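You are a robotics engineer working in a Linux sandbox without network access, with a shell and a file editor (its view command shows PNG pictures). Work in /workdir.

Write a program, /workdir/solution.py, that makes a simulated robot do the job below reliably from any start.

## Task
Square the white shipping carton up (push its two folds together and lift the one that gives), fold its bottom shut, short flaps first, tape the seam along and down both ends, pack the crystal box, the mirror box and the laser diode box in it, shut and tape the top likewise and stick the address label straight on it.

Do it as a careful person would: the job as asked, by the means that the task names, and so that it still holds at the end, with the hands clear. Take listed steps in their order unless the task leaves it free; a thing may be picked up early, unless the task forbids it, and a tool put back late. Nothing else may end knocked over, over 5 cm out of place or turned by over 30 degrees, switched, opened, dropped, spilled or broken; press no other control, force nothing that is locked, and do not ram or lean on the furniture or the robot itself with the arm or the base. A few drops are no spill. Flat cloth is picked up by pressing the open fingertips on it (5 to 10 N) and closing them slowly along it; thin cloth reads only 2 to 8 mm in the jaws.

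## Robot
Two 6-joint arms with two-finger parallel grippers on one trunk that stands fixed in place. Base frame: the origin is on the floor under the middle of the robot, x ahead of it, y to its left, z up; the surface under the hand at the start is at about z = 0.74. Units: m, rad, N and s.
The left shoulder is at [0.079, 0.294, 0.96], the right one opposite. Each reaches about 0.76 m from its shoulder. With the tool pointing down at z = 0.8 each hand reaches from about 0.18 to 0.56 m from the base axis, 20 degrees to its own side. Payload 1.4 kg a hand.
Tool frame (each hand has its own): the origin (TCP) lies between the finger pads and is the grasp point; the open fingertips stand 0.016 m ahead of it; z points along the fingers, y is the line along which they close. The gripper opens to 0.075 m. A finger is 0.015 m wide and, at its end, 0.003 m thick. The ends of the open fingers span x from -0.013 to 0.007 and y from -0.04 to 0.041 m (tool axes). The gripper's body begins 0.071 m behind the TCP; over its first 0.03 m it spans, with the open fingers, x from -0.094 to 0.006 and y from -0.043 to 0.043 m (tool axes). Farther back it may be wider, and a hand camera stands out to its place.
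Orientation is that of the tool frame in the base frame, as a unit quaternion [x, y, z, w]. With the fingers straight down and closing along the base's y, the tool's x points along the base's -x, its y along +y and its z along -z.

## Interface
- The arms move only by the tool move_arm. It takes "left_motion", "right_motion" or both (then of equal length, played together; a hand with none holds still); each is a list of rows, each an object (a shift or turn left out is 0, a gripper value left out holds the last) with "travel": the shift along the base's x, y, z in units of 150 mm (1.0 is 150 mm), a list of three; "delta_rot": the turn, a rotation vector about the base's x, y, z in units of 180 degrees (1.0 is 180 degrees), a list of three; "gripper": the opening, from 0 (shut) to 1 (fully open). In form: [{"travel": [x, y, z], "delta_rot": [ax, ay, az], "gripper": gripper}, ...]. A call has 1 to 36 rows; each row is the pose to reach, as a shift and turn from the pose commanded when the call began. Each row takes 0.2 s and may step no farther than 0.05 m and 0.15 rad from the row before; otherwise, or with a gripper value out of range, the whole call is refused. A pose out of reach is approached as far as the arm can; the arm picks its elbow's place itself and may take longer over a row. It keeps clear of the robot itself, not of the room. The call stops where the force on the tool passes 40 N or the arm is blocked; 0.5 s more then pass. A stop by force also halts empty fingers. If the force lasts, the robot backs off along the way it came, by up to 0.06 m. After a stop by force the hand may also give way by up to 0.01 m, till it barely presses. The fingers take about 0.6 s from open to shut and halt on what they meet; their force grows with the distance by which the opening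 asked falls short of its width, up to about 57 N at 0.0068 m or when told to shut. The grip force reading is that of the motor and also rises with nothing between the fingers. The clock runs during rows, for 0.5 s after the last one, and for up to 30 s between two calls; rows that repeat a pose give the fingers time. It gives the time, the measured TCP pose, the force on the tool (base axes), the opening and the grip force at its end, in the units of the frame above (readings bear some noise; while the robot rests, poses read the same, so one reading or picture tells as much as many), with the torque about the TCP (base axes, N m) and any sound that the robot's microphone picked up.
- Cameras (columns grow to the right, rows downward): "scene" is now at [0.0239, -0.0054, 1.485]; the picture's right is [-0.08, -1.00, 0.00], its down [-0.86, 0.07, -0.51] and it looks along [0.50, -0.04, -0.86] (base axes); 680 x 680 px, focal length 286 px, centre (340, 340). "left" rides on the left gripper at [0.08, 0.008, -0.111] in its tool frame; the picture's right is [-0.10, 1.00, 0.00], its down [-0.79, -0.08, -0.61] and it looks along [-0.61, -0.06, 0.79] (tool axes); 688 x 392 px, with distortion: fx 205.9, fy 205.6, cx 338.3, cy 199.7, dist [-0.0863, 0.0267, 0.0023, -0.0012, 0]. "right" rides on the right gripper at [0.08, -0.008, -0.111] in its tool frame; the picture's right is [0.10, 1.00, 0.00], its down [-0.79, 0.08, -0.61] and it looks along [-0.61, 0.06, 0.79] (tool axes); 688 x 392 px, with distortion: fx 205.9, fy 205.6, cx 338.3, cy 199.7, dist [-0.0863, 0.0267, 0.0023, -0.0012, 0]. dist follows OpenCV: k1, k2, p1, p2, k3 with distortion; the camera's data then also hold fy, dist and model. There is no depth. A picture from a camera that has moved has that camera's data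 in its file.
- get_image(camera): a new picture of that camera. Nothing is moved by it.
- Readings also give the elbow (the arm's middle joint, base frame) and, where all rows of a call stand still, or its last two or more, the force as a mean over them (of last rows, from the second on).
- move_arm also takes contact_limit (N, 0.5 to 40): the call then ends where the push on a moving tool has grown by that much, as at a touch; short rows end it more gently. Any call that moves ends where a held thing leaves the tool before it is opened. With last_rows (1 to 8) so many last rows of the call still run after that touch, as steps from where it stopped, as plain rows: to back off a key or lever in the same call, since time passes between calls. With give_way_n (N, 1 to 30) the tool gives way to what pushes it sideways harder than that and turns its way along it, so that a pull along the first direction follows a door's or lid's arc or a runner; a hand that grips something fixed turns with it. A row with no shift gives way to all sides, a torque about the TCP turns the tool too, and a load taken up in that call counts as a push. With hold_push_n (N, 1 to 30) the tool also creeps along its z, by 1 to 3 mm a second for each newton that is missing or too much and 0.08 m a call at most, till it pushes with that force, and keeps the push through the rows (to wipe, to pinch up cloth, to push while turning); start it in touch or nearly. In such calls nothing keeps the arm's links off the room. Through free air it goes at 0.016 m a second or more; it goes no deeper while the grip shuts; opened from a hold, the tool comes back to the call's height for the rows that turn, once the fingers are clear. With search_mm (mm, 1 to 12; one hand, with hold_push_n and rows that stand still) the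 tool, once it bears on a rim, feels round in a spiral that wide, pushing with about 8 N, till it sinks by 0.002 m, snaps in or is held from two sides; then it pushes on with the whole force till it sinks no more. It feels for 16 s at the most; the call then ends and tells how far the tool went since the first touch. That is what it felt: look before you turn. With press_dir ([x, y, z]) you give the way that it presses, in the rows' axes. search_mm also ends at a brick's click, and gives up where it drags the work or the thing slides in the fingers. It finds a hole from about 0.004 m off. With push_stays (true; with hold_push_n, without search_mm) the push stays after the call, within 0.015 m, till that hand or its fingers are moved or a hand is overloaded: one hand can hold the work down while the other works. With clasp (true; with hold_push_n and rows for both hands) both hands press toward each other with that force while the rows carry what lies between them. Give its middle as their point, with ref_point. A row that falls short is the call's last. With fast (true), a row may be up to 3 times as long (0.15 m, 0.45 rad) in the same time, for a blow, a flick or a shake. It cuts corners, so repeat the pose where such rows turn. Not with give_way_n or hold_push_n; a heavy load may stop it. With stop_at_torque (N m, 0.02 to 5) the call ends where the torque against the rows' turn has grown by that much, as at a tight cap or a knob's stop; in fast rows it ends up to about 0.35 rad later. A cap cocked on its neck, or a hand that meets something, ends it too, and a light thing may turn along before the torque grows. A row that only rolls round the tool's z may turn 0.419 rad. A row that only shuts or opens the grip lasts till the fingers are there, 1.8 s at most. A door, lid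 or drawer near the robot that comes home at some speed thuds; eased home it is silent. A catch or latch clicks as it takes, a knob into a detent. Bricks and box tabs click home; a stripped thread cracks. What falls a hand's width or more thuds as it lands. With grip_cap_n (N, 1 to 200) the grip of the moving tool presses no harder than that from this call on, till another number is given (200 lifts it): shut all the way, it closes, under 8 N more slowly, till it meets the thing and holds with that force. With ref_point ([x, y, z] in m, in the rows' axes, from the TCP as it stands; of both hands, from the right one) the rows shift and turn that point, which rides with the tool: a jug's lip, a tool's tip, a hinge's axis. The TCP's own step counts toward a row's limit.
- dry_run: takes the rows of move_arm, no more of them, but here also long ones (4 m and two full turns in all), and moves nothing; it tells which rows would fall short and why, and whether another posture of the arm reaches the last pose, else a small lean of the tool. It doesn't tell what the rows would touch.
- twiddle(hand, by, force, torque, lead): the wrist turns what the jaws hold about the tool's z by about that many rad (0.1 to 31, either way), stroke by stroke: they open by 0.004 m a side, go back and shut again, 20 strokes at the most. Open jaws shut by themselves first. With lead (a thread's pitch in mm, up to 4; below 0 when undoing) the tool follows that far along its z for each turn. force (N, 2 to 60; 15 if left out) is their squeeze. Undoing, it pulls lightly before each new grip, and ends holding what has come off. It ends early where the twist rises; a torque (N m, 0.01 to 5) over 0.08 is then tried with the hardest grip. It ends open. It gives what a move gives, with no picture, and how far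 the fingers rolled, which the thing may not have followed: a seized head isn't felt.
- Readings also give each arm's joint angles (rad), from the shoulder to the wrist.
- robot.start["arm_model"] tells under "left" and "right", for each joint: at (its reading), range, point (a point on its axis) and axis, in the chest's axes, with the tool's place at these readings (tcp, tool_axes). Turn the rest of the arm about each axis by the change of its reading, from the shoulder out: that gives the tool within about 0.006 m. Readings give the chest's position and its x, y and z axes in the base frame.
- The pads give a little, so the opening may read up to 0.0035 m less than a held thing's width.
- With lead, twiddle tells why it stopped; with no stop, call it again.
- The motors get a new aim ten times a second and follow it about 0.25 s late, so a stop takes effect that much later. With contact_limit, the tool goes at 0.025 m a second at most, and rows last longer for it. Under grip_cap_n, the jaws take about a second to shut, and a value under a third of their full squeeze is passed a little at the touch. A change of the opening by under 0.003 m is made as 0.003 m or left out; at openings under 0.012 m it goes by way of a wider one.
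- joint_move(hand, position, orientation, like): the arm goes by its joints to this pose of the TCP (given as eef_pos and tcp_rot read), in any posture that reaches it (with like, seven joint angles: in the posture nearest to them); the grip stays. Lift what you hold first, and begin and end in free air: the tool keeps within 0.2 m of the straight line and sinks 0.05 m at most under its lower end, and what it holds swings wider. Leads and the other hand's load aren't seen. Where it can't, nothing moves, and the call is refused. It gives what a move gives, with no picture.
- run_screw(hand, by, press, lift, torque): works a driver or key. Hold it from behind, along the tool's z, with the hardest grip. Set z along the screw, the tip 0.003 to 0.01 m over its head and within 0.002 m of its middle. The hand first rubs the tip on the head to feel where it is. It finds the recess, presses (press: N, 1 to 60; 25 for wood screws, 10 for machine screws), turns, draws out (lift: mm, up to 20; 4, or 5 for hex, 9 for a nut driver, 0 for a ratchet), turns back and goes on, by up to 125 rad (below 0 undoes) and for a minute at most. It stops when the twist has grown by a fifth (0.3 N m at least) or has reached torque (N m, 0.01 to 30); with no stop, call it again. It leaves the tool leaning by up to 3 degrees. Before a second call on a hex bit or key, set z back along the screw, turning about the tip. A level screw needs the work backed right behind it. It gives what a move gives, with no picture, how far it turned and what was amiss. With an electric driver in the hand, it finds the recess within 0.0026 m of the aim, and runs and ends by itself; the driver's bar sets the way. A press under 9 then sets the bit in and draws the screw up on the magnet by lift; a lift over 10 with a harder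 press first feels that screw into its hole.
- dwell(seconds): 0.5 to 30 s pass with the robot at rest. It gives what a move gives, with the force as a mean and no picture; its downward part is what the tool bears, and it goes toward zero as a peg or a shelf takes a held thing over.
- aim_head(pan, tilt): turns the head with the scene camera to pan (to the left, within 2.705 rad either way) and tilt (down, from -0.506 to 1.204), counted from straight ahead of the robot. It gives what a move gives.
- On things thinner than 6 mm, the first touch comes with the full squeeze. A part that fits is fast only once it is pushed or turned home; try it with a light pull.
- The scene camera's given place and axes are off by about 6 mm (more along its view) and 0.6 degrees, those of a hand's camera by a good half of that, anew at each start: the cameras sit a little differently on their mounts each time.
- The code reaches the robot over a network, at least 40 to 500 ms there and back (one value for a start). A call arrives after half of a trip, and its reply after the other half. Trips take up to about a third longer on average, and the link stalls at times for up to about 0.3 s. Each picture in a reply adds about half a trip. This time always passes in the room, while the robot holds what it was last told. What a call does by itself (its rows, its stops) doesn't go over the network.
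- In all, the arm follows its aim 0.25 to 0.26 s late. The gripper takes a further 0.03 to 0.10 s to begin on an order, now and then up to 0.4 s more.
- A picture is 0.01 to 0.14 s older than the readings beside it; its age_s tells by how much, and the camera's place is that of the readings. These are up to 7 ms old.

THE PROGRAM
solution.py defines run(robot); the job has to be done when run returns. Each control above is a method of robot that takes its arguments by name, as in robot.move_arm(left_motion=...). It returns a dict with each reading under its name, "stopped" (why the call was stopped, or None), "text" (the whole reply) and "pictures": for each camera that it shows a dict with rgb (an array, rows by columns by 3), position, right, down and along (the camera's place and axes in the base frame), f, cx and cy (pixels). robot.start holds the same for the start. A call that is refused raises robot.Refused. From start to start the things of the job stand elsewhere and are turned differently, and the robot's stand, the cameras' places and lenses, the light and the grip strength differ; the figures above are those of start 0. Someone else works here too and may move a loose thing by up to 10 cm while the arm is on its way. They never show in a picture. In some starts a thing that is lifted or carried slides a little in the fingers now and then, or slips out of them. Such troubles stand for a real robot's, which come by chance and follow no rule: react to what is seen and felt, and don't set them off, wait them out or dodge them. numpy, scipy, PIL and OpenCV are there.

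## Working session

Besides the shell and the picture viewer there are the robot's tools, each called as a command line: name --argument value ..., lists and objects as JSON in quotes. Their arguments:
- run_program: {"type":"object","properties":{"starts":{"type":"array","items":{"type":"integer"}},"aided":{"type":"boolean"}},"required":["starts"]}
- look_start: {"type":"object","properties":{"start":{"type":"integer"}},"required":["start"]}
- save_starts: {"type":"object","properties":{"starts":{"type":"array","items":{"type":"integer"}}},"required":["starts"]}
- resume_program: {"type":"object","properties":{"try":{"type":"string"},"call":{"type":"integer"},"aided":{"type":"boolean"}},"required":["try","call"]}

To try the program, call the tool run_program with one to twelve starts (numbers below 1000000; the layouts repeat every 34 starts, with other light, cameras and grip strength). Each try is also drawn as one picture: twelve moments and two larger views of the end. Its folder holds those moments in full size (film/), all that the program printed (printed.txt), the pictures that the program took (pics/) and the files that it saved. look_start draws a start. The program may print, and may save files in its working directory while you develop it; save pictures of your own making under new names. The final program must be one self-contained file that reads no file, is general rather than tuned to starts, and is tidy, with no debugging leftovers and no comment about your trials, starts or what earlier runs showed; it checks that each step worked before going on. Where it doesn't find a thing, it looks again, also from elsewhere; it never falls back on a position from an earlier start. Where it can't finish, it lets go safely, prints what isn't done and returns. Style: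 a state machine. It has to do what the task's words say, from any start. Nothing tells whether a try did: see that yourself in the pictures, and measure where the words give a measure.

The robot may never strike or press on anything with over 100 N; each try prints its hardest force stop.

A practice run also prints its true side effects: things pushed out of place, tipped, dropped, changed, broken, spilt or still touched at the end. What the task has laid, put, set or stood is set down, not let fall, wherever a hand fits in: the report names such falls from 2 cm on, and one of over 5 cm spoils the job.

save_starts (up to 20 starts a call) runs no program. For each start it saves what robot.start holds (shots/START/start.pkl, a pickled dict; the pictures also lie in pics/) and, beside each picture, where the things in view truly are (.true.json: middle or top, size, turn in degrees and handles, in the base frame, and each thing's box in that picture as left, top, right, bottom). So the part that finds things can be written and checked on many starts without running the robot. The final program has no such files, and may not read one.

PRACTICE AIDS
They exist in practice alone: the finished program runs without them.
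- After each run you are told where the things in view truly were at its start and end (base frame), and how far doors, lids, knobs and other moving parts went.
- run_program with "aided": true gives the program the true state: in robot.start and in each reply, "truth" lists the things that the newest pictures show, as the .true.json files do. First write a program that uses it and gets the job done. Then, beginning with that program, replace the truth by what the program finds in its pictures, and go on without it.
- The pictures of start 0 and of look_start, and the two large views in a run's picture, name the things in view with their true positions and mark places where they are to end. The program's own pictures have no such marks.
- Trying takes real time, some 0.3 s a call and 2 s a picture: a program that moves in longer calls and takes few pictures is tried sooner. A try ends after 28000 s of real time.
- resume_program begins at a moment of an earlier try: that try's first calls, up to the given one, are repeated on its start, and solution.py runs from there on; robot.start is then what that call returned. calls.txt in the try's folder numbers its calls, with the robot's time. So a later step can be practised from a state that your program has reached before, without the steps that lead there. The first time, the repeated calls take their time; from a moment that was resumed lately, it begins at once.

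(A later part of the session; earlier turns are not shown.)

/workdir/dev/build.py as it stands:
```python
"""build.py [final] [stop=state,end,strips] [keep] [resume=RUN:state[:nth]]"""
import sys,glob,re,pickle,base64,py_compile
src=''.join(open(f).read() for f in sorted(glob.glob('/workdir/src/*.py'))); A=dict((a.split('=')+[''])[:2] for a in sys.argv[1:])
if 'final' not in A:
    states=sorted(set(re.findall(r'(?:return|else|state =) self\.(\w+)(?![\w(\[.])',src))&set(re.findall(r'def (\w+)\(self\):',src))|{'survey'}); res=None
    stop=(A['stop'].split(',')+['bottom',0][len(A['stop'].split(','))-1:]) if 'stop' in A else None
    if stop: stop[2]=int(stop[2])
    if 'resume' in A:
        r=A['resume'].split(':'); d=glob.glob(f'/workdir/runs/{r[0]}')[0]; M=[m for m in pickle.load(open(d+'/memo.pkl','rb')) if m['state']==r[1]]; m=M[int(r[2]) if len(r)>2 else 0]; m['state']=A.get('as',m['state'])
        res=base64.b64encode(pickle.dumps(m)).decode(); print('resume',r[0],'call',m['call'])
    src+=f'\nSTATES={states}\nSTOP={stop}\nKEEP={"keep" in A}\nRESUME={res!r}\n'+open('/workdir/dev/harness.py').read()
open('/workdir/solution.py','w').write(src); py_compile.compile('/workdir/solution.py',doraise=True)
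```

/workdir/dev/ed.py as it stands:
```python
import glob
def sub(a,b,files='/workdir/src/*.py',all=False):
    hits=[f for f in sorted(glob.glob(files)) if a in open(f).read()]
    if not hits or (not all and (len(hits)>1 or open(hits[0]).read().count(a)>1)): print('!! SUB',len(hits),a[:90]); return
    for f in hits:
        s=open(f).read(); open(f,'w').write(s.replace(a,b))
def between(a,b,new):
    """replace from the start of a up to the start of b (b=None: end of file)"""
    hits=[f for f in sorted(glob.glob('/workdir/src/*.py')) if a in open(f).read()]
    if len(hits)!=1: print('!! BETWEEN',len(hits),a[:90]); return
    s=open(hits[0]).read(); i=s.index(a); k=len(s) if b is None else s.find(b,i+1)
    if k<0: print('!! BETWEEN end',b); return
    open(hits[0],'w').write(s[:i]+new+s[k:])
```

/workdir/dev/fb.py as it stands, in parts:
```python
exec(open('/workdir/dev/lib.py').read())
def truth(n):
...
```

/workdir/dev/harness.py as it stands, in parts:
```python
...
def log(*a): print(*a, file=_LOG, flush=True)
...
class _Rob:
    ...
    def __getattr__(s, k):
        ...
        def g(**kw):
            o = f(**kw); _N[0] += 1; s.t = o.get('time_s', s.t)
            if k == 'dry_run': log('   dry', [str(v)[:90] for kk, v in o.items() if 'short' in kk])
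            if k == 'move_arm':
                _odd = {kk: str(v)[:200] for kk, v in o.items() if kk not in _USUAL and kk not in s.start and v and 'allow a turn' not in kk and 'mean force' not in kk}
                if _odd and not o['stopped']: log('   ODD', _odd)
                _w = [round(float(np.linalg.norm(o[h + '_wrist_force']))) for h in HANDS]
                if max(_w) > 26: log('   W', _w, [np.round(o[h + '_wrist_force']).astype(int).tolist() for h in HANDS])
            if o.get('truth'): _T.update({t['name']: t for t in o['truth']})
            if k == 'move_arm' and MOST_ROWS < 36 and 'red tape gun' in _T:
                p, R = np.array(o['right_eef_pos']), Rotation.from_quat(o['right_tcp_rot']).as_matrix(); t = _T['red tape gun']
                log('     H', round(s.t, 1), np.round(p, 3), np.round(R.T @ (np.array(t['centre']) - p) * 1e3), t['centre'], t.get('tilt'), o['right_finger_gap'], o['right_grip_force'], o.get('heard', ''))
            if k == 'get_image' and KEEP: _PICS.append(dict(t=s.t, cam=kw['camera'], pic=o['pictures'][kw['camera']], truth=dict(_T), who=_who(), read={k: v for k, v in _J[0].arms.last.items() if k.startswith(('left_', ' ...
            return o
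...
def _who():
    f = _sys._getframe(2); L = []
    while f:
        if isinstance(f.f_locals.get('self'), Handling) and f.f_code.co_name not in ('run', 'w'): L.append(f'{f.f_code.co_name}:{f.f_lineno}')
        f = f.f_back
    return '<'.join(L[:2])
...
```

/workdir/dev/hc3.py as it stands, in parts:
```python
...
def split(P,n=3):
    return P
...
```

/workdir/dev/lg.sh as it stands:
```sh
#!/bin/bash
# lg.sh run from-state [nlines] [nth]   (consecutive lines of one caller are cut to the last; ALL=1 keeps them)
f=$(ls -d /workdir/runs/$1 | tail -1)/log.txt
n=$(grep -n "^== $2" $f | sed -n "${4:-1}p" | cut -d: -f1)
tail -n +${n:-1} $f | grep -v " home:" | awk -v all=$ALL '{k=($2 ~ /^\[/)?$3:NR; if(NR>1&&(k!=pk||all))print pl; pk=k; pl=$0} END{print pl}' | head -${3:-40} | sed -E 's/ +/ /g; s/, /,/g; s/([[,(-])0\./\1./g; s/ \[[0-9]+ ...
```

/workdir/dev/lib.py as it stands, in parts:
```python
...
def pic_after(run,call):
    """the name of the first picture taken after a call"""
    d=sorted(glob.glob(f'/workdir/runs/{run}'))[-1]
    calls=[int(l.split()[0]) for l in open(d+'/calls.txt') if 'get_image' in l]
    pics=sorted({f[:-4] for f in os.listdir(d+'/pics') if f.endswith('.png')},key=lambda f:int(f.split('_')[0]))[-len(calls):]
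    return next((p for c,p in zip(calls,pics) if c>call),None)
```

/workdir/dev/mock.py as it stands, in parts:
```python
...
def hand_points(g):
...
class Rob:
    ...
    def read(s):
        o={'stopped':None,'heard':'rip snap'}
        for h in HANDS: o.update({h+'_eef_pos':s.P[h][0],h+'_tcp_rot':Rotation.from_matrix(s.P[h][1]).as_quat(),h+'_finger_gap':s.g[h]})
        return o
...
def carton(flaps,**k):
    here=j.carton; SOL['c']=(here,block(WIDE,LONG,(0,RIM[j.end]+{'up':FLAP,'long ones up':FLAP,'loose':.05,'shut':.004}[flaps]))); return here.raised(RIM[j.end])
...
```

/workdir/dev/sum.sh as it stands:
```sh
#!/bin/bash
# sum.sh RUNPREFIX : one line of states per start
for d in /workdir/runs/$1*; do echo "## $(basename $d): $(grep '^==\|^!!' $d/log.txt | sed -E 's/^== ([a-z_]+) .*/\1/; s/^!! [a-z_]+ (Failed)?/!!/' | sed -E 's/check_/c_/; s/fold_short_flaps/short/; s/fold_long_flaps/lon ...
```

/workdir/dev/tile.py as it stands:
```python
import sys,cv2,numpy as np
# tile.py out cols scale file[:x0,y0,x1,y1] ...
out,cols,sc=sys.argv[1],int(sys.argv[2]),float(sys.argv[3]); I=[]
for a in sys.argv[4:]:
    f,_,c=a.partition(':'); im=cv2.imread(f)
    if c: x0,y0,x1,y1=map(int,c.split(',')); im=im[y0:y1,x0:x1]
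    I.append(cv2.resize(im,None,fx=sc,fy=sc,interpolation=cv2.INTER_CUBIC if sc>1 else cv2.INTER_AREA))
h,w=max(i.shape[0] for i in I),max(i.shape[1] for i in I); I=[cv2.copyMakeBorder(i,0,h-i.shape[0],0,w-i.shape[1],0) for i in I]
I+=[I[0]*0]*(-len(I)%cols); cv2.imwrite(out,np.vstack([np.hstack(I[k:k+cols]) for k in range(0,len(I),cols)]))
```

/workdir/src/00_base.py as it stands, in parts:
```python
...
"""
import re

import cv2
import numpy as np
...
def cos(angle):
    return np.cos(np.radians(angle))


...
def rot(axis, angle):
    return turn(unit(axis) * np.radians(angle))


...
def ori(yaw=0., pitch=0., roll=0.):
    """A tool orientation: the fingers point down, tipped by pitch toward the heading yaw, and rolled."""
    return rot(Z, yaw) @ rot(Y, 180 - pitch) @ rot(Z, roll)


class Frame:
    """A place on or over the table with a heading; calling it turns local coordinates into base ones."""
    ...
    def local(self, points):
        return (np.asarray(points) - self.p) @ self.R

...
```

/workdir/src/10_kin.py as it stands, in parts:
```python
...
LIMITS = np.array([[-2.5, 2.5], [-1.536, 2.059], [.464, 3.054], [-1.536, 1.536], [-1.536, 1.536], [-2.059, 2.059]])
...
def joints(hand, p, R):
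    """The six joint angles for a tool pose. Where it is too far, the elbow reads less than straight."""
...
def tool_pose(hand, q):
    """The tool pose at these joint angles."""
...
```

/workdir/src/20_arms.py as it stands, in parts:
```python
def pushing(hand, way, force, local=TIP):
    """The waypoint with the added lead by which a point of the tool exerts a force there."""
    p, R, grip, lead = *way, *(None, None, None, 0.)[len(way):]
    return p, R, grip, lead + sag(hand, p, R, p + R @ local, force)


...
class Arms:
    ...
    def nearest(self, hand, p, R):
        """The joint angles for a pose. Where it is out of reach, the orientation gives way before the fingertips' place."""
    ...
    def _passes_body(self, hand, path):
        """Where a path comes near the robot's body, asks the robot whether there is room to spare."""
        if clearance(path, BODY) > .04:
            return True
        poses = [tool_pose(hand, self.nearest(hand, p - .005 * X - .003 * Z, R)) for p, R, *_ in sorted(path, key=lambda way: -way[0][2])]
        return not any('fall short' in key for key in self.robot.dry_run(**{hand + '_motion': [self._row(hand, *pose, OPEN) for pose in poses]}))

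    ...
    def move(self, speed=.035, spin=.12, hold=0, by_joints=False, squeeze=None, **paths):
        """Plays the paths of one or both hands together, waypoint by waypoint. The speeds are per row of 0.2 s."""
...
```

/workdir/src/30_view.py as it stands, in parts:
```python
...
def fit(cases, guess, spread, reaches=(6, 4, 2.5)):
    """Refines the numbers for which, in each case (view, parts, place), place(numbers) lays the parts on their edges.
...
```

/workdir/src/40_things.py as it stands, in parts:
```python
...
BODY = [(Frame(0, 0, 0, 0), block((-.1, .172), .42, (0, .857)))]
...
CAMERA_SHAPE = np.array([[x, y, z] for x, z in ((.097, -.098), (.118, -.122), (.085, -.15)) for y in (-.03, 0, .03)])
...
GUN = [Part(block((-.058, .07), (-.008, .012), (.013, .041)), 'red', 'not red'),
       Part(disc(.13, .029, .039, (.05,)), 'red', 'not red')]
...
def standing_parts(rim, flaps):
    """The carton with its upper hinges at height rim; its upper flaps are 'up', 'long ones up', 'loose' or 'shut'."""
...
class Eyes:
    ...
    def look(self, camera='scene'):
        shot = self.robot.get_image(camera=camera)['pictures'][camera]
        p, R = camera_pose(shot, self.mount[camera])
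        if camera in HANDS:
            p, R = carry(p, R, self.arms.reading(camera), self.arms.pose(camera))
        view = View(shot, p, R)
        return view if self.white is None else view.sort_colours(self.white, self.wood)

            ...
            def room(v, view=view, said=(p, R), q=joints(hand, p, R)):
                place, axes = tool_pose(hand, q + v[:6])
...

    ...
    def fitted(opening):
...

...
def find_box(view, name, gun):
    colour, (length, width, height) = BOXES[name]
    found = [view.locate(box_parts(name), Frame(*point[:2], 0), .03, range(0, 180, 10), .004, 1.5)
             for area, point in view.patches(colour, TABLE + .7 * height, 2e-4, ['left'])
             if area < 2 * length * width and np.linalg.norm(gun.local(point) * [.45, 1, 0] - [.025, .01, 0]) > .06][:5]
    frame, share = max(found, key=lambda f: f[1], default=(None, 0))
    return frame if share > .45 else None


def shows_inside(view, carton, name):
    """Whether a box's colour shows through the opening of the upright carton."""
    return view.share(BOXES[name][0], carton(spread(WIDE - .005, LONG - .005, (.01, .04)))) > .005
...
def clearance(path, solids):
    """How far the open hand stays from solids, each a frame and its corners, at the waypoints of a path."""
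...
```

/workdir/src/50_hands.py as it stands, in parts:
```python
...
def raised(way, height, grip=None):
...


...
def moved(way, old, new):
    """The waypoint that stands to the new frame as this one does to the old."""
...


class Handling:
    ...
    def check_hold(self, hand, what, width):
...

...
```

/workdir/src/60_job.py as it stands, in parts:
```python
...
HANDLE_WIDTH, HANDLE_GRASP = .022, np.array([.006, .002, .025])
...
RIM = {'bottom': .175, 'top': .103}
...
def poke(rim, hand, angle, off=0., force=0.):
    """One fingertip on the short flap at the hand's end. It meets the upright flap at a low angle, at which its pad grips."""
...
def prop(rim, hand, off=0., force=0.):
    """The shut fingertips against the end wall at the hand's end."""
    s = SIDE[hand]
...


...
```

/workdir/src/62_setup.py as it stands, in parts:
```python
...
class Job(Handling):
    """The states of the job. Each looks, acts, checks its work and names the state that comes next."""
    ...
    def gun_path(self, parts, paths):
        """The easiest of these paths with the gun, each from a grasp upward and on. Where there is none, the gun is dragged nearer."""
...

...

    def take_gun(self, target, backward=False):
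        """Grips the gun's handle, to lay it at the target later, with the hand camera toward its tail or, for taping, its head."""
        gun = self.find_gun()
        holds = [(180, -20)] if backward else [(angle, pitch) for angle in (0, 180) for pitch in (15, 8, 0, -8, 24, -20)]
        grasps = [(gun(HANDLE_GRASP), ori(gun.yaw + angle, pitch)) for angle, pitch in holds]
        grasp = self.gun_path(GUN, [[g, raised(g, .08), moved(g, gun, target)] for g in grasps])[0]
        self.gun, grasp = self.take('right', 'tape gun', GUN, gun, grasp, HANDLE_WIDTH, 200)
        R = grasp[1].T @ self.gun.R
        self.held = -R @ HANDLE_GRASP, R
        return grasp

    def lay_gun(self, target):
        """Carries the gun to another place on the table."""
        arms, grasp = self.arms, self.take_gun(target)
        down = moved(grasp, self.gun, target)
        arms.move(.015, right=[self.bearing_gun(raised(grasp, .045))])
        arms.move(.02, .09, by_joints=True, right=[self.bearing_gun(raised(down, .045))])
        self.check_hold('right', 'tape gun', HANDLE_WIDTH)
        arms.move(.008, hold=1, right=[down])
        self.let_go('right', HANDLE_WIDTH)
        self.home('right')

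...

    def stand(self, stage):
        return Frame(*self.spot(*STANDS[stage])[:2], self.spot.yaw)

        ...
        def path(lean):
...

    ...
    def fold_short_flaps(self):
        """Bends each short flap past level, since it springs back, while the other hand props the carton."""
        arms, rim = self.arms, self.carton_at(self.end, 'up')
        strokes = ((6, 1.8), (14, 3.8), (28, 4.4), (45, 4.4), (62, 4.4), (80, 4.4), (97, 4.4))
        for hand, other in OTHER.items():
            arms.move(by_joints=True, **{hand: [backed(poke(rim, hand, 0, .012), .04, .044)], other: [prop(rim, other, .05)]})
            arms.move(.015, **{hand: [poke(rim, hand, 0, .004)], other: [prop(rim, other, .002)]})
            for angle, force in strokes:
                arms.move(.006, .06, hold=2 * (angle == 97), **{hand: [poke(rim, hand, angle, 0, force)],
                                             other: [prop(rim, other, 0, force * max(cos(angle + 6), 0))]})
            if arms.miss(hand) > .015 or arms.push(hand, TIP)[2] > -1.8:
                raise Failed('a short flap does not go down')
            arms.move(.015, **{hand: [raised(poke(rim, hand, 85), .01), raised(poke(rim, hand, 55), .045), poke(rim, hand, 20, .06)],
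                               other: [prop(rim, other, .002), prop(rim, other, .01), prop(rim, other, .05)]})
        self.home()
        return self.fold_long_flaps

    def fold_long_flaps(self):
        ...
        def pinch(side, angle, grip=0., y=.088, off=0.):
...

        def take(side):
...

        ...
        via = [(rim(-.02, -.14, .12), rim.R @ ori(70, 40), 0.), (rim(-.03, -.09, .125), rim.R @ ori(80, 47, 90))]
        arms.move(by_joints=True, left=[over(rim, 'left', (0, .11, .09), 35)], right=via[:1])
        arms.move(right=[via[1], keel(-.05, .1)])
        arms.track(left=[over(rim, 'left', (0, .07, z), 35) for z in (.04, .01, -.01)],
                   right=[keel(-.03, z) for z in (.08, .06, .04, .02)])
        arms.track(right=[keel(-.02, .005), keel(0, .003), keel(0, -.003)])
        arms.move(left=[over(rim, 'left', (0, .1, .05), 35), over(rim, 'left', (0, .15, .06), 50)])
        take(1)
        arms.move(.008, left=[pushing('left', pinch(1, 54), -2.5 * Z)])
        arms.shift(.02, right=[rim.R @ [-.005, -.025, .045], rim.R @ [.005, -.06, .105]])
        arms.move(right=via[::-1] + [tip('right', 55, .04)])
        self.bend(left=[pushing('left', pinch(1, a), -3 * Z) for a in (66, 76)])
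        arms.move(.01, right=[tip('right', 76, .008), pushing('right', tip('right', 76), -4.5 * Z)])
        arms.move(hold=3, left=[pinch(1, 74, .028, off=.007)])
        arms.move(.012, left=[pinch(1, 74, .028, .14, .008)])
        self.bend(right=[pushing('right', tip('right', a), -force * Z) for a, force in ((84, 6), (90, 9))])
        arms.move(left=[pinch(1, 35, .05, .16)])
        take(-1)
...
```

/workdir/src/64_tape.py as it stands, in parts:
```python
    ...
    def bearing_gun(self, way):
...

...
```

```bash
cd /workdir && cat > /tmp/h.py <<'E'
exec(open('/workdir/dev/spots.py').read().split("if __name__")[0])
j=Job(Rob)
for gun,tg in ((Frame(-.075,-.492,-30.4),Frame(.314,-.435,-120)),(Frame(.075,-.476,-16),Frame(.354,-.425,-140))):
    for angle in (0,180):
        for pitch in (24,15,8,0,-8,-14,-20):
            g=(gun(HANDLE_GRASP),ori(gun.yaw+angle,pitch)); P=gun.local(g[0]+np.r_[hand_points(.052),CAMERA_SHAPE]@g[1].T)
            low=P[(P[:,0]>.055)&(P[:,1]>-.045),2].min(initial=1)
            def m(way):
                q=joints('right',*way[:2]); D=np.degrees(np.r_[q-LIMITS[:,0],LIMITS[:,1]-q]); return f"{D.min():.0f}{NAMES[D.argmin()%6]}/b{min(99,1e3*clearance([way],BODY)):.0f}"
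            print(angle,pitch,f'low{low*1e3:.0f}',*[m(w) for w in (g,raised(g,.135),raised(moved(g,gun,Frame(0,-.54,gun.yaw)),.045),raised(moved(g,gun,Frame(0,-.54,tg.yaw)),.045),moved(g,gun,tg))])
E
python3 /tmp/h.py
```

```text
0 24 low114 13sw/b4 13sw/b34 34sw/b40 27el/b6 21ro/b75
0 15 low91 19sw/b8 19sw/b34 37el/b45 35el/b25 27ro/b67
0 8 low71 25sw/b11 25sw/b35 39el/b49 38sw/b39 31ro/b67
0 0 low52 30sw/b15 30sw/b34 42el/b56 37sw/b53 36ro/b66
0 -8 low45 32el/b19 31pi/b33 45el/b65 36sw/b63 40ro/b67
0 -14 low40 34el/b22 31pi/b33 47pi/b70 35sw/b73 44ro/b68
0 -20 low34 36el/b25 30pi/b32 44pi/b73 30pi/b79 47ro/b68
180 24 low75 24ro/b9 24ro/b32 2ro/b56 -49ro/b56 23ro/b71
180 15 low95 20sw/b4 20sw/b31 9ro/b48 -47ro/b46 29ro/b75
180 8 low109 15sw/b5 15sw/b30 15ro/b42 -45ro/b36 33ro/b79
180 0 low123 9sw/b5 9sw/b31 20ro/b37 -43ro/b24 37ro/b82
180 -8 low135 4sw/b7 4sw/b33 25sw/b32 -41ro/b16 42ro/b83
180 -14 low140 0sw/b6 0sw/b31 21sw/b29 -39ro/b11 45ro/b89
180 -20 low150 -3sw/b5 -3sw/b29 17sw/b27 -38ro/b7 49ro/b92
0 24 low114 14el/b-13 32pi/b26 25ro/b51 29el/b28 -4ro/b99
0 15 low91 17el/b-11 32pi/b26 31ro/b53 36el/b34 1ro/b96
0 8 low71 19el/b-10 31pi/b26 36ro/b54 36sw/b41 5ro/b87
0 0 low53 23el/b-7 29pi/b27 39el/b57 34sw/b53 10ro/b79
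0 -8 low45 27el/b-5 27pi/b25 40el/b59 32sw/b65 14ro/b72
0 -14 low40 31el/b-4 25pi/b24 42el/b60 30sw/b73 17ro/b68
0 -20 low34 35el/b-2 23pi/b24 44el/b62 29sw/b79 19ro/b65
180 24 low75 -5ro/b1 -5ro/b26 17ro/b63 -32ro/b56 47el/b77
180 15 low95 4ro/b-4 4ro/b26 24ro/b58 -27ro/b46 51el/b76
180 8 low109 11ro/b-9 11ro/b26 29ro/b55 -24ro/b39 54el/b83
180 0 low123 15el/b-12 19ro/b27 30sw/b52 -20ro/b32 57pi/b93
180 -8 low135 14el/b-14 27ro/b25 25sw/b50 -16ro/b26 51pi/b99
180 -14 low140 14el/b-15 30pi/b24 22sw/b49 -13ro/b23 46pi/b99
180 -20 low150 15el/b-17 27sw/b24 18sw/b47 -10ro/b20 42pi/b99
```

```bash
cd /workdir && cat > /tmp/e.py <<'E'
import sys; sys.path.insert(0,'dev')
from ed import *
between("        holds = [(180, -20)] if backward","        self.gun, grasp = self.take('right', 'tape gun', GUN",'''        holds = [(0, 180, -20)] if backward else product((0, 8, -8), (0, 180), (15, 8, 0, -8, 24, -14))
        grasps = [(gun(HANDLE_GRASP), gun.R @ rot(X, tilt) @ ori(angle, pitch)) for tilt, angle, pitch in holds]
        grasp = self.gun_path(GUN, [[g, raised(g, .08)] + [moved(g, gun, f) for f in self.gun_way(target)] for g in grasps])[0]
''')
sub('''    def take_gun(self, target, backward=False):''','''    def gun_way(self, target):
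        """The places over which the gun gets to a target. To or from the robot's side it is turned back there, where its nose has room."""
        far = (self.gun.p[0] < .12) != (target.p[0] < .12)
        return [Frame(0, -.54, end.yaw) for end in (self.gun, target) if far] + [target]

    def take_gun(self, target, backward=False):''')
sub('''        down = moved(grasp, self.gun, target)
        arms.move(.015, right=[self.bearing_gun(raised(grasp, .045))])
        arms.move(.02, .09, by_joints=True, right=[self.bearing_gun(raised(down, .045))])
        self.check_hold('right', 'tape gun', HANDLE_WIDTH)
        arms.move(.008, hold=1, right=[down])
''','''        path = [moved(grasp, self.gun, f) for f in self.gun_way(target)]
        arms.move(.015, right=[self.bearing_gun(raised(grasp, .045))])
        arms.move(.02, .09, by_joints=True, right=[self.bearing_gun(raised(way, .045)) for way in path])
        self.check_hold('right', 'tape gun', HANDLE_WIDTH)
        arms.move(.008, hold=1, right=path[-1:])
''')
sub("import re\n","import re\nfrom itertools import product\n")
between("        if clearance(path, BODY) > .04:","        return not any('fall short'",'''        close = [way[0] for way in path if clearance([way], BODY) < .04]
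        if not close:
            return True
        ways = sorted((way for way in path if np.linalg.norm(way[0] - close[0]) < .1), key=lambda way: -way[0][2])
        poses = [tool_pose(hand, self.nearest(hand, p - .005 * X - .003 * Z, R)) for p, R, *_ in ways]
''')
sub('''        take(1)
        arms.move(.008, left=[pushing('left', pinch(1, 54)''','''        rim = self.follow_carton('long ones up')
        take(1)
        arms.move(.008, left=[pushing('left', pinch(1, 54)''')
sub('''    def stand(self, stage):''','''    def follow_carton(self, flaps):
        """The standing carton's frame after the hands, which now hide much of it, may have pushed it along its seam."""
        view, parts = self.eyes.look(), standing_parts(RIM[self.end], flaps)
        pose, share = max((fit([(view, parts, lambda v: Frame(*v))], [*self.carton(0, y)[:2], self.carton.yaw], [.006, .015, 2], (8, 6, 4, 2.5))
                           for y in (0, .02)), key=lambda fitted: fitted[1])
        log('    follow', np.round(pose, 3), share)
        if share > .15:
            self.carton = Frame(*pose)
        return self.carton.raised(RIM[self.end])

    def stand(self, stage):''')
sub('''                arms.move(.006, .06, hold=2 * (angle == 97), **{hand: [poke(rim, hand, angle, 0, force)],
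                                             other: [prop(rim, other, 0, force * max(cos(angle + 6), 0))]})''','''                paths = {hand: [poke(rim, hand, angle, 0, force)], other: [prop(rim, other, 0, force * max(cos(angle + 6), 0))]}
                arms.move(.006, .06, hold=2 * (angle == 97), **paths)''')
sub("    return frame if share > .45 else None\n\n\n\ndef refine","    return frame if share > .45 else None\n\n\ndef refine")
E
python3 /tmp/e.py; sed -n '/^def fit/,$p' src/30_view.py; dev/lg.sh 127_start55 'fold_long_flaps' 24 | grep -v ODD | tail -12 | cut -c1-160
```

```text
def fit(cases, guess, spread, reaches=(6, 4, 2.5)):
    """Refines the numbers for which, in each case (view, parts, place), place(numbers) lays the parts on their edges.

    Gives the numbers and the share of the outlines that was found.
    """
    values, spread, share = np.array(guess, float), np.array(spread, float), 0.
    for reach in reaches:
        seen, total = [], 0
        for view, parts, place in cases:
            marked, placed = [np.zeros((0, 7))], place(values)
            for part in parts:
                points, normals = view.outline(part, placed)
                if len(points):
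                    marks, found = view.edges(part, view.px(placed(points)), normals, reach)
                    marked.append(np.column_stack([points, normals, marks])[found])
                total += len(points)
            seen.append(np.concatenate(marked))
        if sum(map(len, seen)) < 6:
            return values, 0.

        def misses(v):
            return np.concatenate([((view.px(place(v)(s[:, :3])) - s[:, 5:]) * s[:, 3:5]).sum(1)
                                   for (view, _, place), s in zip(cases, seen)])

        def costs(v):
            miss = misses(v) * 6 / reach
            return np.append(np.sign(miss) * np.sqrt(np.log1p(miss ** 2)), (v - guess) / spread)

        values = least_squares(costs, values, x_scale=spread, max_nfev=20).x
        share = np.sum(abs(misses(values)) < 1.2) / total
    return values, share
 162 :1311 l e[1,2,-4] F[-1,0,-3] g3 m13 | C[.335,-.078,.866] y-89 t90 w87 bab=75 leb=88 rib=89
 163 :1363 r e[5,-5,-3] F[-1,0,-4] g0 | C[.335,-.078,.866] y-89 t90 w87 bab=76 leb=88 rib=89
 164 :1364 l e[-1,-1,-4] F[-1,1,1] g28 m18 | C[.333,-.079,.866] y-89 t90 w87 bab=76 leb=88 rib=89
 165 :1365 l e[2,-2,-3] F[-3,3,1] g28 m18 | C[.333,-.079,.866] y-89 t90 w87 bab=76 leb=88 rib=89
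 166 :1311 r e[5,-8,-4] F[0,1,-9] g0 | C[.332,-.079,.866] y-89 t90 w87 bab=90 leb=90 rib=90
 167 :1367 l e[0,1,0] F[0,0,0] g50 | C[.332,-.079,.866] y-89 t90 w87 bab=90 leb=90 rib=90
 176 :1368 l e[3,-1,1] F[-1,0,-1] g3 m13 | C[.333,-.08,.866] y-90 t90 w89 bab=90 leb=90 rib=90 frb=44
 181 :1369 l e[1,1,-1] F[-2,0,0] g3 m14 | C[.33,-.078,.866] y-90 t90 w87 bab=90 leb=90 rib=90 frb=39
 182 :1370 l e[0,0,0] F[0,0,0] g40 m14 | C[.33,-.078,.866] y-90 t90 w87 bab=90 leb=90 rib=90 frb=35
 OOR left row 1 (row 1: the arm can't take that pose from this posture; short by 0.0 m and 0.07 rad) [([.37,.02,.967],[.33,.37,.0,2.24,-.85,.28,.46])]
!! fold_long_flaps Failed('the arm was stopped (left hand out of reach,approached as far as the arm can)')
 183 :870 r e[0,0,0] F[0,0,0] g0 | C[.33,-.078,.866] y-90 t90 w87 bab=90 leb=90 rib=90 frb=35
```

```bash
cd /workdir && sed -i 's/turn_gun slide/clear_gun slide/' dev/sum.sh && python3 dev/build.py
```

```text
(no output)
```

run_program --starts '[36,67]' --aided true

```text
start 36: the program ran to its end; ended at 1625 s after 922 calls; force stops 0; side effects: none; picture: runs/136_start36/film.png
truly, at the start (base frame, m): crystal box middle [0.487, 0.108, 0.757], turned 2.0 degrees; white shipping carton inside top [0.414, -0.269, 0.818], turned -132.0 degrees; mirror box middle [0.476, -0.053, 0.757], turned -175.0 degrees; laser diode box middle [0.346, -0.086, 0.755], turned -66.0 degrees; address label middle [0.57, -0.101, 0.815], turned -139.0 degrees; white shipping carton back bottom flap middle [0.281, -0.351, 0.751], turned to 0.0 degrees (shut 90.0, open 0.0); white shipping carton back wall middle [0.347, -0.41, 0.751], turned to 178.0 degrees (shut 90.0, open 0.0); white shipping carton right bottom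 flap middle [0.261, -0.379, 0.744], turned to -0.0 degrees (shut 90.0, open 0.0); white shipping carton front bottom flap middle [0.382, -0.239, 0.742], turned to 0.0 degrees (shut 90.0, open 0.0); white shipping carton left bottom flap middle [0.408, -0.216, 0.748], turned to 0.0 degrees (shut 90.0, open 0.0); white shipping carton left wall middle [0.471, -0.273, 0.748], turned to 2.0 degrees (shut 90.0, open 0.0); white shipping carton back top flap middle [0.413, -0.47, 0.751], turned to 0.0 degrees (shut 90.0, open 0.0); white shipping carton front top flap middle [0.514, -0.358, 0.742], turned to 0.0 degrees (shut 90.0, open 0.0); white shipping carton left top flap middle [0.534, -0.329, 0.748], turned to 0.0 degrees (shut 90.0, open 0.0); leaflet middle [0.446, -0.637, 0.873], turned -136.0 degrees; label feeder middle [0.587, -0.12, 0.777], turned -139.0 degrees
truly, at the end (base frame, m): white shipping carton middle [0.468, -0.141, 0.792], turned -94.0 degrees; address label middle [0.229, 0.351, 0.949], turned -180.0 degrees; red tape gun middle [0.014, -0.536, 0.769], turned -30.0 degrees; leaflet middle [0.456, -0.653, 0.873], turned -138.0 degrees; white shipping carton right wall middle [0.383, -0.247, 0.792], turned to 89.8 degrees (shut 90.0, open 0.0); white shipping carton right top flap middle [0.386, -0.209, 0.839], turned to 90.0 degrees (shut 90.0, open 0.0); white shipping carton back top flap middle [0.352, -0.133, 0.843], turned to 90.3 degrees (shut 90.0, open 0.0); white shipping carton back wall middle [0.314, -0.131, 0.792], turned to 90.2 degrees (shut 90.0, open 0.0); white shipping carton left wall middle [0.399, -0.024, 0.792], turned to 89.8 degrees (shut 90.0, open 0.0); white shipping carton front top flap middle [0.43, -0.138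, 0.843], turned to 90.1 degrees (shut 90.0, open 0.0); white shipping carton left top flap middle [0.396, -0.062, 0.839], turned to 89.9 degrees (shut 90.0, open 0.0)
truly, parts that move: white shipping carton back bottom flap turns from 90 (shut) to 0 (open) degrees: 0 at the start, -21.5 to 90.3 on the way, 90 at the end; white shipping carton back wall turns from 90 (shut) to 0 (open) degrees: 178 at the start, 45 to 178 on the way, 90.2 at the end; white shipping carton right bottom flap turns from 90 (shut) to 0 (open) degrees: -0 at the start, -0 to 103.3 on the way, 89.7 at the end; white shipping carton front bottom flap turns from 90 (shut) to 0 (open) degrees: 0 at the start, -1.6 to 90.3 on the way, 90 at the end; white shipping carton left bottom flap turns from 90 (shut) to 0 (open) degrees: 0 at the start, 0 to 101.2 on the way, 89.7 at the end; white shipping carton left wall turns from 90 (shut) to 0 (open) degrees: 2 at the start, 2 to 135 on the way, 89.8 at the end; white shipping carton back top flap turns from 90 (shut) to 0 (open) degrees: 0 at the start, -39.8 to 90.3 on the way, 90.3 at the end; white shipping carton front top flap turns from 90 (shut) to 0 (open) degrees: 0 at the start, -10.7 to 90.3 on the way, 90.1 at the end
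tape: the arm was stopped (stopped in row 24 (right hand): the held thing left the tool; the commanded pose is now the measured one)
tape: the arm was stopped (stopped in row 4 (right hand): the held thing left the tool; the commanded pose is now the measured one)
stick_label: the label is still on the feeder
stick_label: the address label is not to be seen
stick_label: the address label is not to be seen
stick_label: the address label is not to be seen
stick_label: the address label is not to be seen
stick_label: the address label is not to be seen
stick_label: the address label is not to be seen
Not done: stick_label (top) and all that follows it.

start 67: the program ran to its end; ended at 1729 s after 916 calls; force stops 1, the hardest at 40 N; side effects: none; picture: runs/136_start67/film.png
truly, at the start (base frame, m): crystal box middle [0.469, -0.038, 0.757], turned -64.0 degrees; white shipping carton inside top [0.355, -0.165, 0.818], turned -160.0 degrees; mirror box middle [0.407, 0.016, 0.757], turned 141.0 degrees; laser diode box middle [0.551, 0.163, 0.755], turned 34.0 degrees; address label middle [0.615, -0.052, 0.815], turned -114.0 degrees; white shipping carton back bottom flap middle [0.199, -0.175, 0.751], turned to 0.0 degrees (shut 90.0, open 0.0); white shipping carton front bottom flap middle [0.34, -0.123, 0.742], turned to 0.0 degrees (shut 90.0, open 0.0); white shipping carton left bottom flap middle [0.374, -0.115, 0.748], turned to 0.0 degrees (shut 90.0, open 0.0); white shipping carton back wall middle [0.23, -0.258, 0.751], turned to 178.0 degrees (shut 90.0, open 0.0); white shipping carton left wall middle [0.404, -0.195, 0.748], turned to 2.0 degrees (shut 90.0, open 0.0); white shipping carton right bottom flap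 middle [0.168, -0.191, 0.744], turned to -0.0 degrees (shut 90.0, open 0.0); white shipping carton back top flap middle [0.261, -0.342, 0.751], turned to 0.0 degrees (shut 90.0, open 0.0); white shipping carton front top flap middle [0.401, -0.29, 0.742], turned to 0.0 degrees (shut 90.0, open 0.0); white shipping carton left top flap middle [0.433, -0.274, 0.748], turned to 0.0 degrees (shut 90.0, open 0.0); label feeder middle [0.639, -0.063, 0.777], turned -114.0 degrees; red tape gun middle [0.175, -0.482, 0.769], turned -16.0 degrees
truly, at the end (base frame, m): white shipping carton middle [0.509, -0.148, 0.792], turned -96.0 degrees; crystal box middle [0.395, -0.161, 0.764], turned -3.0 degrees; white shipping carton inside top [0.432, -0.14, 0.748], turned -96.0 degrees; mirror box middle [0.449, -0.077, 0.765], turned -95.0 degrees; laser diode box middle [0.454, -0.147, 0.76], turned 175.0 degrees; address label middle [0.615, -0.052, 0.815], turned -114.0 degrees; red tape gun middle [0.236, -0.654, 0.767], turned 133.0 degrees; white shipping carton right wall middle [0.421, -0.252, 0.792], turned to 89.6 degrees (shut 90.0, open 0.0); white shipping carton right top flap middle [0.425, -0.214, 0.839], turned to 90.0 degrees (shut 90.0, open 0.0); white shipping carton back top flap middle [0.394, -0.137, 0.843], turned to 90.3 degrees (shut 90.0, open 0.0); leaflet middle [0.613, -0.488, 0.873], turned -130.0 degrees; white shipping carton back wall middle [0.356, -0.133, 0.792], turned to 90.4 degrees (shut 90.0, open 0.0); white shipping carton left wall middle [0.444, -0.029, 0.792], turned to 89.6 degrees (shut 90.0, open 0.0); white shipping carton front top flap middle [0.471, -0.144, 0.843], turned to 90.1 degrees (shut 90.0, open 0.0)
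truly, parts that move: white shipping carton back bottom flap turns from 90 (shut) to 0 (open) degrees: 0 at the start, -22 to 90.3 on the way, 90 at the end; white shipping carton front bottom flap turns from 90 (shut) to 0 (open) degrees: 0 at the start, -1.8 to 90.3 on the way, 90 at the end; white shipping carton left bottom flap turns from 90 (shut) to 0 (open) degrees: 0 at the start, -0.1 to 100.5 on the way, 89.7 at the end; white shipping carton back wall turns from 90 (shut) to 0 (open) degrees: 178 at the start, 45 to 178 on the way, 90.4 at the end; white shipping carton left wall turns from 90 (shut) to 0 (open) degrees: 2 at the start, 2 to 135 on the way, 89.6 at the end; white shipping carton right bottom flap turns from 90 (shut) to 0 (open) degrees: -0 at the start, -0 to 101.9 on the way, 89.7 at the end; white shipping carton back top flap turns from 90 (shut) to 0 (open) degrees: 0 at the start, -20.6 to 90.3 on the way, 90.3 at the end; white shipping carton front top flap turns from 90 (shut) to 0 (open) degrees: 0 at the start, -10.8 to 90.3 on the way, 90.1 at the end
tape: the tape gun had to be dragged within reach
tape: the tape gun had to be dragged within reach
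return_gun: the arm was stopped (stopped in row 27 (right hand): the arm was blocked; the commanded pose is now the measured one)
put_back: the arm was stopped (stopped in row 16 (right hand): the force on the tool passed its limit at 40 N (the readings are from after the stop); the commanded pose is now the measured one)
return_gun: the tape gun is no longer where it was
return_gun: the arm was stopped (stopped in row 11 (right hand): the arm was blocked (forearm on something outside); the commanded pose is now the measured one)
ease_off: the arm was stopped (stopped in row 2 (right hand): the arm was blocked (forearm on something outside); the commanded pose is now the measured one)
return_gun: the arm was stopped (stopped in row 6 (right hand): the arm was blocked; the commanded pose is now the measured one)
return_gun: the right hand cannot reach there
return_gun: the right hand cannot reach there
return_gun: the right hand cannot reach there
Not done: return_gun (top) and all that follows it.
```

```bash
cd /workdir && dev/sum.sh 136; grep -h -B1 follow runs/136*/log.txt | sed -E 's/.*\| //'
```

```text
## 136_start36:  survey make_roomx4 clear_gun slide_flatx5 square_up c_square stand_up c_standing short long tape !!('the arm was stopped (stopped in row 24 (right hand): the held thin c_tape tape c_tape turnx3 tape !!('the arm was stopped (stopped in row 4 (right hand): the held thing c_tape tape c_tape TIPPED PACKED short long tape c_tape turnx4 tape c_tape return_gunx2 stick_label !!('the label is still on the feeder') c_label stick_label !!('the address label is not to be seen') c_label stick_label !!('the address label is not to be seen') c_label stick_label !!('the address label is not to be seen') c_label stick_label !!('the address label is not to be seen')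 c_label stick_label !!('the address label is not to be seen') c_label stick_label !!('the address label is not to be seen') c_label
taped 0.00 0.00; taped 1.00 1.00; taped 0.17 0.00; taped 1.00 1.00; taped 1.00 1.00; taped 1.00 1.00; 
## 136_start67:  survey make_roomx3 clear_gun slide_flatx7 square_up c_square stand_up c_standing short long tape !!('the tape gun had to be dragged within reach') c_tape tape !!('the tape gun had to be dragged within reach') c_tape TAPED TIPPED PACKED short long TAPED return_gun !!('the arm was stopped (stopped in row 27 (right hand): the arm was b return_gun !!('the tape gun is no longer where it was') return_gun !!('the arm was stopped (stopped in row 11 (right hand): the arm was b return_gun !!('the arm was stopped (stopped in row 6 (right hand): the arm was bl return_gun !!('the right hand cannot reach there') return_gun !!('the right hand cannot reach there') return_gun !!('the right hand cannot reach there')
taped 0.00 0.00; taped 0.00 0.00; taped 1.00 1.00; taped 1.00 1.00; taped 1.00 1.00; taped 1.00 1.00; 
C[0.288, -0.067, 0.866] y-91 t90 w87 leb=87 rib=102
    follow [ 0.365 -0.069 -1.132] 0.5806451612903226
--
C[0.306, -0.14, 0.792] y90 t90 w90 let=100 rit=86
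    follow [ 0.384 -0.138 -0.452] 0.5949367088607594
--
C[0.326, -0.064, 0.866] y-92 t90 w87 leb=86 rib=101
    follow [ 0.402 -0.066 -2.53 ] 0.5619047619047619
--
C[0.346, -0.137, 0.792] y90 t90 w90 let=98 rit=85
    follow [ 0.423 -0.134 -0.068] 0.651685393258427
```

```bash
cd /workdir && ALL=1 dev/lg.sh 136_start67 'tape' 46 | grep -v "ODD\|roll\|find_carton\|taped" | cut -d'|' -f1 | cut -c1-150; echo; ALL=1 dev/lg.sh 136_start67 'return_gun' 30 | grep -v "ODD\|roll" | cut -d'|' -f1 | cut -c1-190;  ALL=1 dev/lg.sh 136_start36 'stick_label' 16 | grep -v "ODD\|roll" | cut -c1-150
```

```text
== tape bottom call 275 t 488 
 ? find_gun None T(.411,-.065,-6.0)
 278 :857 r e[-1,0,2] F[0,0,-1] g0 m10 
 ? find_gun None T(.411,-.065,-6.0)
 ? find_gun None T(.411,-.065,-6.0)
 282 :857 r e[0,2,2] F[0,0,-2] g0 m10 
 ? find_gun None T(.411,-.065,-6.0)
 ? find_gun ('(.082,-.475,344.3)',True) T(.411,-.065,-6.0)
 ? find_gun None T(.411,-.065,-6.0)
 287 :857 r e[-3,2,1] F[0,0,0] g0 m10 
 ? find_gun None T(.411,-.065,-6.0)
 ? find_gun None T(.411,-.065,-6.0)
 291 :857 r e[-1,1,2] F[0,0,-1] g0 m10 
 ? find_gun None T(.411,-.065,-6.0)
 ? find_gun ('(.082,-.475,344.3)',True) T(.411,-.065,-6.0)
 dry []
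 296 :1127 r e[-1,-2,2] F[0,0,-1] g0 
 297 :1128 r e[-3,4,5] F[1,-1,-12] g0 m12 
 298 :1129 r e[15,6,-6] F[0,0,-1] g0 
 299 :1130 r e[-3,0,-2] F[0,0,1] g0 
!! tape Failed('the tape gun had to be dragged within reach')
 300 :897 r e[-2,1,0] F[0,0,0] g0 
 301 :900 r e[-2,1,0] F[0,0,0] g12 
 302 :902 r e[-1,-2,-1] F[0,0,0] g12 m18 
 304 :897 l e[-2,1,-1] F[0,0,1] g0 m10 
 305 :900 l e[-3,2,-1] F[0,0,1] g12 m10 
 306 :902 l e[-8,2,-5] a19 F[0,0,0] g12 m-15 
== check_tape bottom call 307 t 540 
 310 :1590 r e[2,0,2] F[0,0,-1] g75 
== tape bottom call 312 t 549 
 ? find_gun ('(.226,-.394,321.7)',True) T(.411,-.065,-6.0)
 ? find_gun ('(.226,-.394,321.7)',True) T(.411,-.065,-6.0)
 315 :1127 r e[-3,-1,3] F[1,0,-2] g0 
 316 :1128 r e[-5,3,5] F[1,-1,-10] g0 
 317 :1129 r e[6,3,-2] F[2,0,-4] g0 
 318 :1130 r e[-4,1,-3] F[0,0,1] g0 
!! tape Failed('the tape gun had to be dragged within reach')
 319 :897 r e[-1,0,0] F[0,0,0] g0 
 320 :900 r e[-1,0,0] F[0,0,0] g12 
 321 :902 r e[-2,1,-3] F[0,0,1] g12 m18 
 323 :897 l e[-2,0,1] F[0,0,-1] g12 m9 
 324 :900 l e[-2,0,1] F[0,0,-1] g24 m9 
 325 :902 l e[-5,2,-4] a21 F[0,0,0] g24 m-16 
== check_tape bottom call 326 t 574 

== return_gun top call 768 t 1479 
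 ? find_gun ('(.441,-.421,211.3)',True) T(.585,-.156,-6.0)
 ? find_gun ('(.441,-.422,211.3)',True) T(.585,-.156,-6.0)
 dry ["row 2 (row 2: the arm would meet the robot's body; short by 0.025 m and 0.0 rad; no clear "]
 dry ["row 2 (row 2: the arm would meet the robot's body; short by 0.012 m and 0.0 rad; no clear "]
 dry ["row 2 (row 2: the arm would meet the robot's body; short by 0.026 m and 0.0 rad; no clear "]
 dry []
 775 :867 r e[1,3,2] F[0,-1,-1] g75 m1 
 776 :868 r e[1,3,2] F[0,-1,-1] g75 m11 
 ? refine (.440,-.423,210.9) T(.585,-.156,-6.0)
 778 :873 r e[0,1,3] F[0,0,-1] g52 
 779 :876 r e[0,1,2] F[0,0,-1] g22 
 780 :1204 r e[-10,0,-2] F[0,0,5] g22 m19 H[84,-16,21] gf53 
 782 :1205 r e[0,0,0] F[0,0,0] g24 m15 H[93,-31,11] gf53 stopped in row 27 (right hand): the arm was blocked; the commanded pose is now the measured one 
!! return_gun Failed('the arm was stopped (stopped in row 27 (right hand): the arm was blocked; the commanded pose is now the measured one)')
 783 :897 r e[1,0,0] F[0,0,0] g24 m15 H[93,-33,11] gf53 
 784 :902 r e[1,15,-10] a5 F[3,-2,7] g22 H[77,-27,63] gf53 
 785 :906 r e[0,0,0] F[0,0,0] g22 m17 H[44,-20,97] gf53 stopped in row 16 (right hand): the force on the tool passed its limit at 40 N (the readings are from after the st
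 787 :897 l e[0,0,0] F[0,0,0] g60 m11 H[42,-22,95] gf53 
 788 :900 l e[0,0,0] F[0,0,0] g72 m11 H[42,-22,95] gf53 
 789 :902 l e[-4,0,-6] a19 F[0,0,2] g72 m-14 H[42,-22,95] gf53 
== return_gun top call 790 t 1521 
 ? find_gun ('(.265,-.613,118.4)',True) T(.585,-.156,-6.0)
== stick_label top call 781 t 1458 | C[.468,-.141,.792] y-94 t90 w90 bat=90 let=90 rit=90 frt=90
 ? find_carton 0.103 shut False ('(.392,-.134,-4.1)',90.0) T(.544,-.146,-4.0)
 ? find_label (.577,-.085,301.6) T(.544,-.146,-4.0)
 784 :1703 l e[-1,2,1] F[1,-2,-1] g40 | L[.576,-.084,.815] y-149.0 C[.468,-.141,.792
 785 :1704 l e[-3,2,5] F[2,-3,-2] g40 | L[.576,-.084,.815] y-149.0 C[.468,-.141,.792
 786 :1705 l e[-3,2,5] F[2,-3,-2] g40 | L[.576,-.084,.815] y-149.0 C[.468,-.141,.792
 787 :1705 l e[-1,2,2] F[3,-4,-2] g40 | L[.576,-.084,.815] y-149.0 C[.468,-.141,.792
 788 :1705 l e[-1,2,1] F[3,-4,-2] g40 | L[.576,-.084,.815] y-149.0 C[.468,-.141,.792
 789 :1706 l e[2,0,11] F[3,-4,-3] g0 | L[.577,-.085,.822] y-149.0 C[.468,-.141,.792
 790 :1714 l e[-1,2,0] F[1,-1,-1] g0 | L[.548,-.044,.831] y-148.0 t17 C[.468,-.141,.792
 791 :1715 l e[-1,3,0] F[1,-2,-1] g0 | L[.544,-.039,.936] y-148.0 t32 C[.468,-.141,.792
!! stick_label Failed('the label is still on the feeder')
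 793 :897 r e[-1,-1,0] F[0,0,0] g44 m11 | C[.468,-.141,.792] y-94 t90 w90 bat=90 let=90 rit=90 frt=90
 794 :900 r e[-1,-1,-1] F[0,0,1] g56 m11 | C[.468,-.141,.792] y-94 t90 w90 bat=90 let=90 rit=90 frt=90
 795 :902 r e[-3,3,-4] a16 F[0,0,1] g56 m-15 | C[.468,-.141,.792] y-94 t90 w90 bat=90 let=90 rit=90 frt=90
 797 :897 l e[-1,1,3] F[1,-1,-1] g0 | C[.468,-.141,.792] y-94 t90 w90 bat=90 let=90 rit=90 frt=90
```

```bash
cd /workdir && python3 - <<'E'
import re
s=open('dev/harness.py').read()
s=s.replace("            if o.get('truth'): _T.update","""            for t in o.get('truth') or ():
                if t['name'] in ('leaflet', 'label feeder') and t['name'] in _T and (np.linalg.norm(np.subtract(t['centre'], _T[t['name']]['centre'])) > .0015 or abs(t['yaw'] - _T[t['name']]['yaw']) > 1): log('   MOVED', t['name'], t['centre'], t['yaw'], _who())
            if o.get('truth'): _T.update""")
open('dev/harness.py','w').write(s)
exec(open('/workdir/dev/lib.py').read())
print(pic_after('136_start36',791),pic_after('136_start67',782))
E
grep -n "find_label" runs/136_start36/log.txt | head -3; dev/lg.sh 136_start36 'turn_carton top' 40 | grep -v ODD | cut -c1-140 | head -22
```

```text
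831_left 830_scene
5:  ? find_label (0.572,-0.101,311.3) 
898:  ? find_label (0.577,-0.085,301.6) T(0.544,-0.146,-4.0)
920:  ? find_label None T(0.544,-0.146,-4.0)
== turn_carton top call 694 t 1291 | C[.308,-.128,.792] y88 t90 w90 bat=90 let=90 rit=90 frt=90
 ? find_carton 0.103 shut False ('(.385,-.128,-1.9)',90.0) T(.232,-.125,178.0)
 696 :1609 l e[-4,4,5] F[2,-1,-2] g0 r e[-1,-1,1] F[0,1,-2] g0 m17 | C[.308,-.128,.792] y88 t90 w90 bat=90 let=90 rit=90 frt=90
 697 :1610 l e[-2,-1,6] F[1,-1,-2] g0 r e[0,-1,2] F[0,1,-2] g0 m17 | C[.308,-.128,.792] y88 t90 w90 bat=90 let=90 rit=90 frt=90
 699 :1611 l e[-2,7,1] F[0,-1,-2] g0 r e[2,-4,2] F[0,1,-1] g0 | C[.407,-.212,.792] y-163 t90 w90 bat=90 let=90 rit=90 frt=90
 700 :1612 l e[-2,4,-1] F[0,0,0] g0 r e[-1,-2,-4] F[0,0,1] g0 | C[.407,-.212,.792] y-163 t90 w90 bat=90 let=90 rit=90 frt=90
== turn_carton top call 701 t 1311 | C[.407,-.212,.792] y-163 t90 w90 bat=90 let=90 rit=90 frt=90
 ? find_carton 0.103 shut False ('(.385,-.137,106.5)',90.0) T(.429,-.285,-73.0)
 703 :1609 l e[0,3,3] F[0,-1,-1] g0 r e[-1,-2,0] F[0,1,0] g0 | C[.407,-.212,.792] y-163 t90 w90 bat=90 let=90 rit=90 frt=90
 704 :1610 l e[0,1,8] F[1,-1,-3] g0 r e[1,-2,2] F[0,1,-2] g0 m19 | C[.407,-.212,.792] y-163 t90 w90 bat=90 let=90 rit=90 frt=90
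 705 :1611 l e[0,4,2] F[0,-1,-1] g0 r e[-7,-8,2] F[1,1,-1] g0 | C[.478,-.153,.792] y-105 t90 w90 bat=90 let=90 rit=90 frt=90
 706 :1612 l e[-2,3,0] F[0,0,0] g0 r e[-2,-2,-5] F[0,0,2] g0 | C[.478,-.153,.792] y-105 t90 w90 bat=90 let=90 rit=90 frt=90
== turn_carton top call 707 t 1327 | C[.478,-.153,.792] y-105 t90 w90 bat=90 let=90 rit=90 frt=90
 ? find_carton 0.103 shut False ('(.405,-.132,164.7)',90.0) T(.552,-.173,-15.0)
 709 :1609 l e[0,0,5] F[0,0,-2] g0 r e[-1,2,2] F[0,0,-1] g0 | C[.478,-.153,.792] y-105 t90 w90 bat=90 let=90 rit=90 frt=90
 710 :1610 l e[-1,1,8] F[0,-1,-4] g0 r e[3,-2,4] F[0,1,-2] g0 | C[.478,-.153,.792] y-105 t90 w90 bat=90 let=90 rit=90 frt=90
 711 :1611 l e[-1,7,3] F[0,-1,-2] g0 r e[0,-3,2] F[0,1,-1] g0 | C[.467,-.145,.792] y-94 t90 w90 bat=90 let=90 rit=90 frt=90
 712 :1612 l e[-2,5,1] F[0,-1,-1] g0 r e[-1,-2,-5] F[0,0,2] g0 | C[.467,-.145,.792] y-94 t90 w90 bat=90 let=90 rit=90 frt=90
== turn_carton top call 713 t 1340 | C[.467,-.145,.792] y-94 t90 w90 bat=90 let=90 rit=90 frt=90
 ? find_carton 0.103 shut False ('(.391,-.138,176.4)',90.0) T(.543,-.150,-4.0)
== tape top call 714 t 1340 | C[.467,-.145,.792] y-94 t90 w90 bat=90 let=90 rit=90 frt=90
 ? find_gun ('(.317,-.431,240.6)',True) T(.543,-.150,-4.0)
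```

```bash
cd /workdir && ls runs/136_start67/film | tr '\n' ' '; python3 dev/tile.py /tmp/a.png 2 1.0 runs/136_start36/pics/831_left.png runs/136_start67/pics/830_scene.png:200,150,680,542
```

```text
00_0s.png 01_550s.png 02_857s.png 03_1061s.png 04_1251s.png 05_1384s.png 06_1480s.png 07_1579s.png 08_1616s.png 09_1672s.png 10_1696s.png 11_1729s.png 
```

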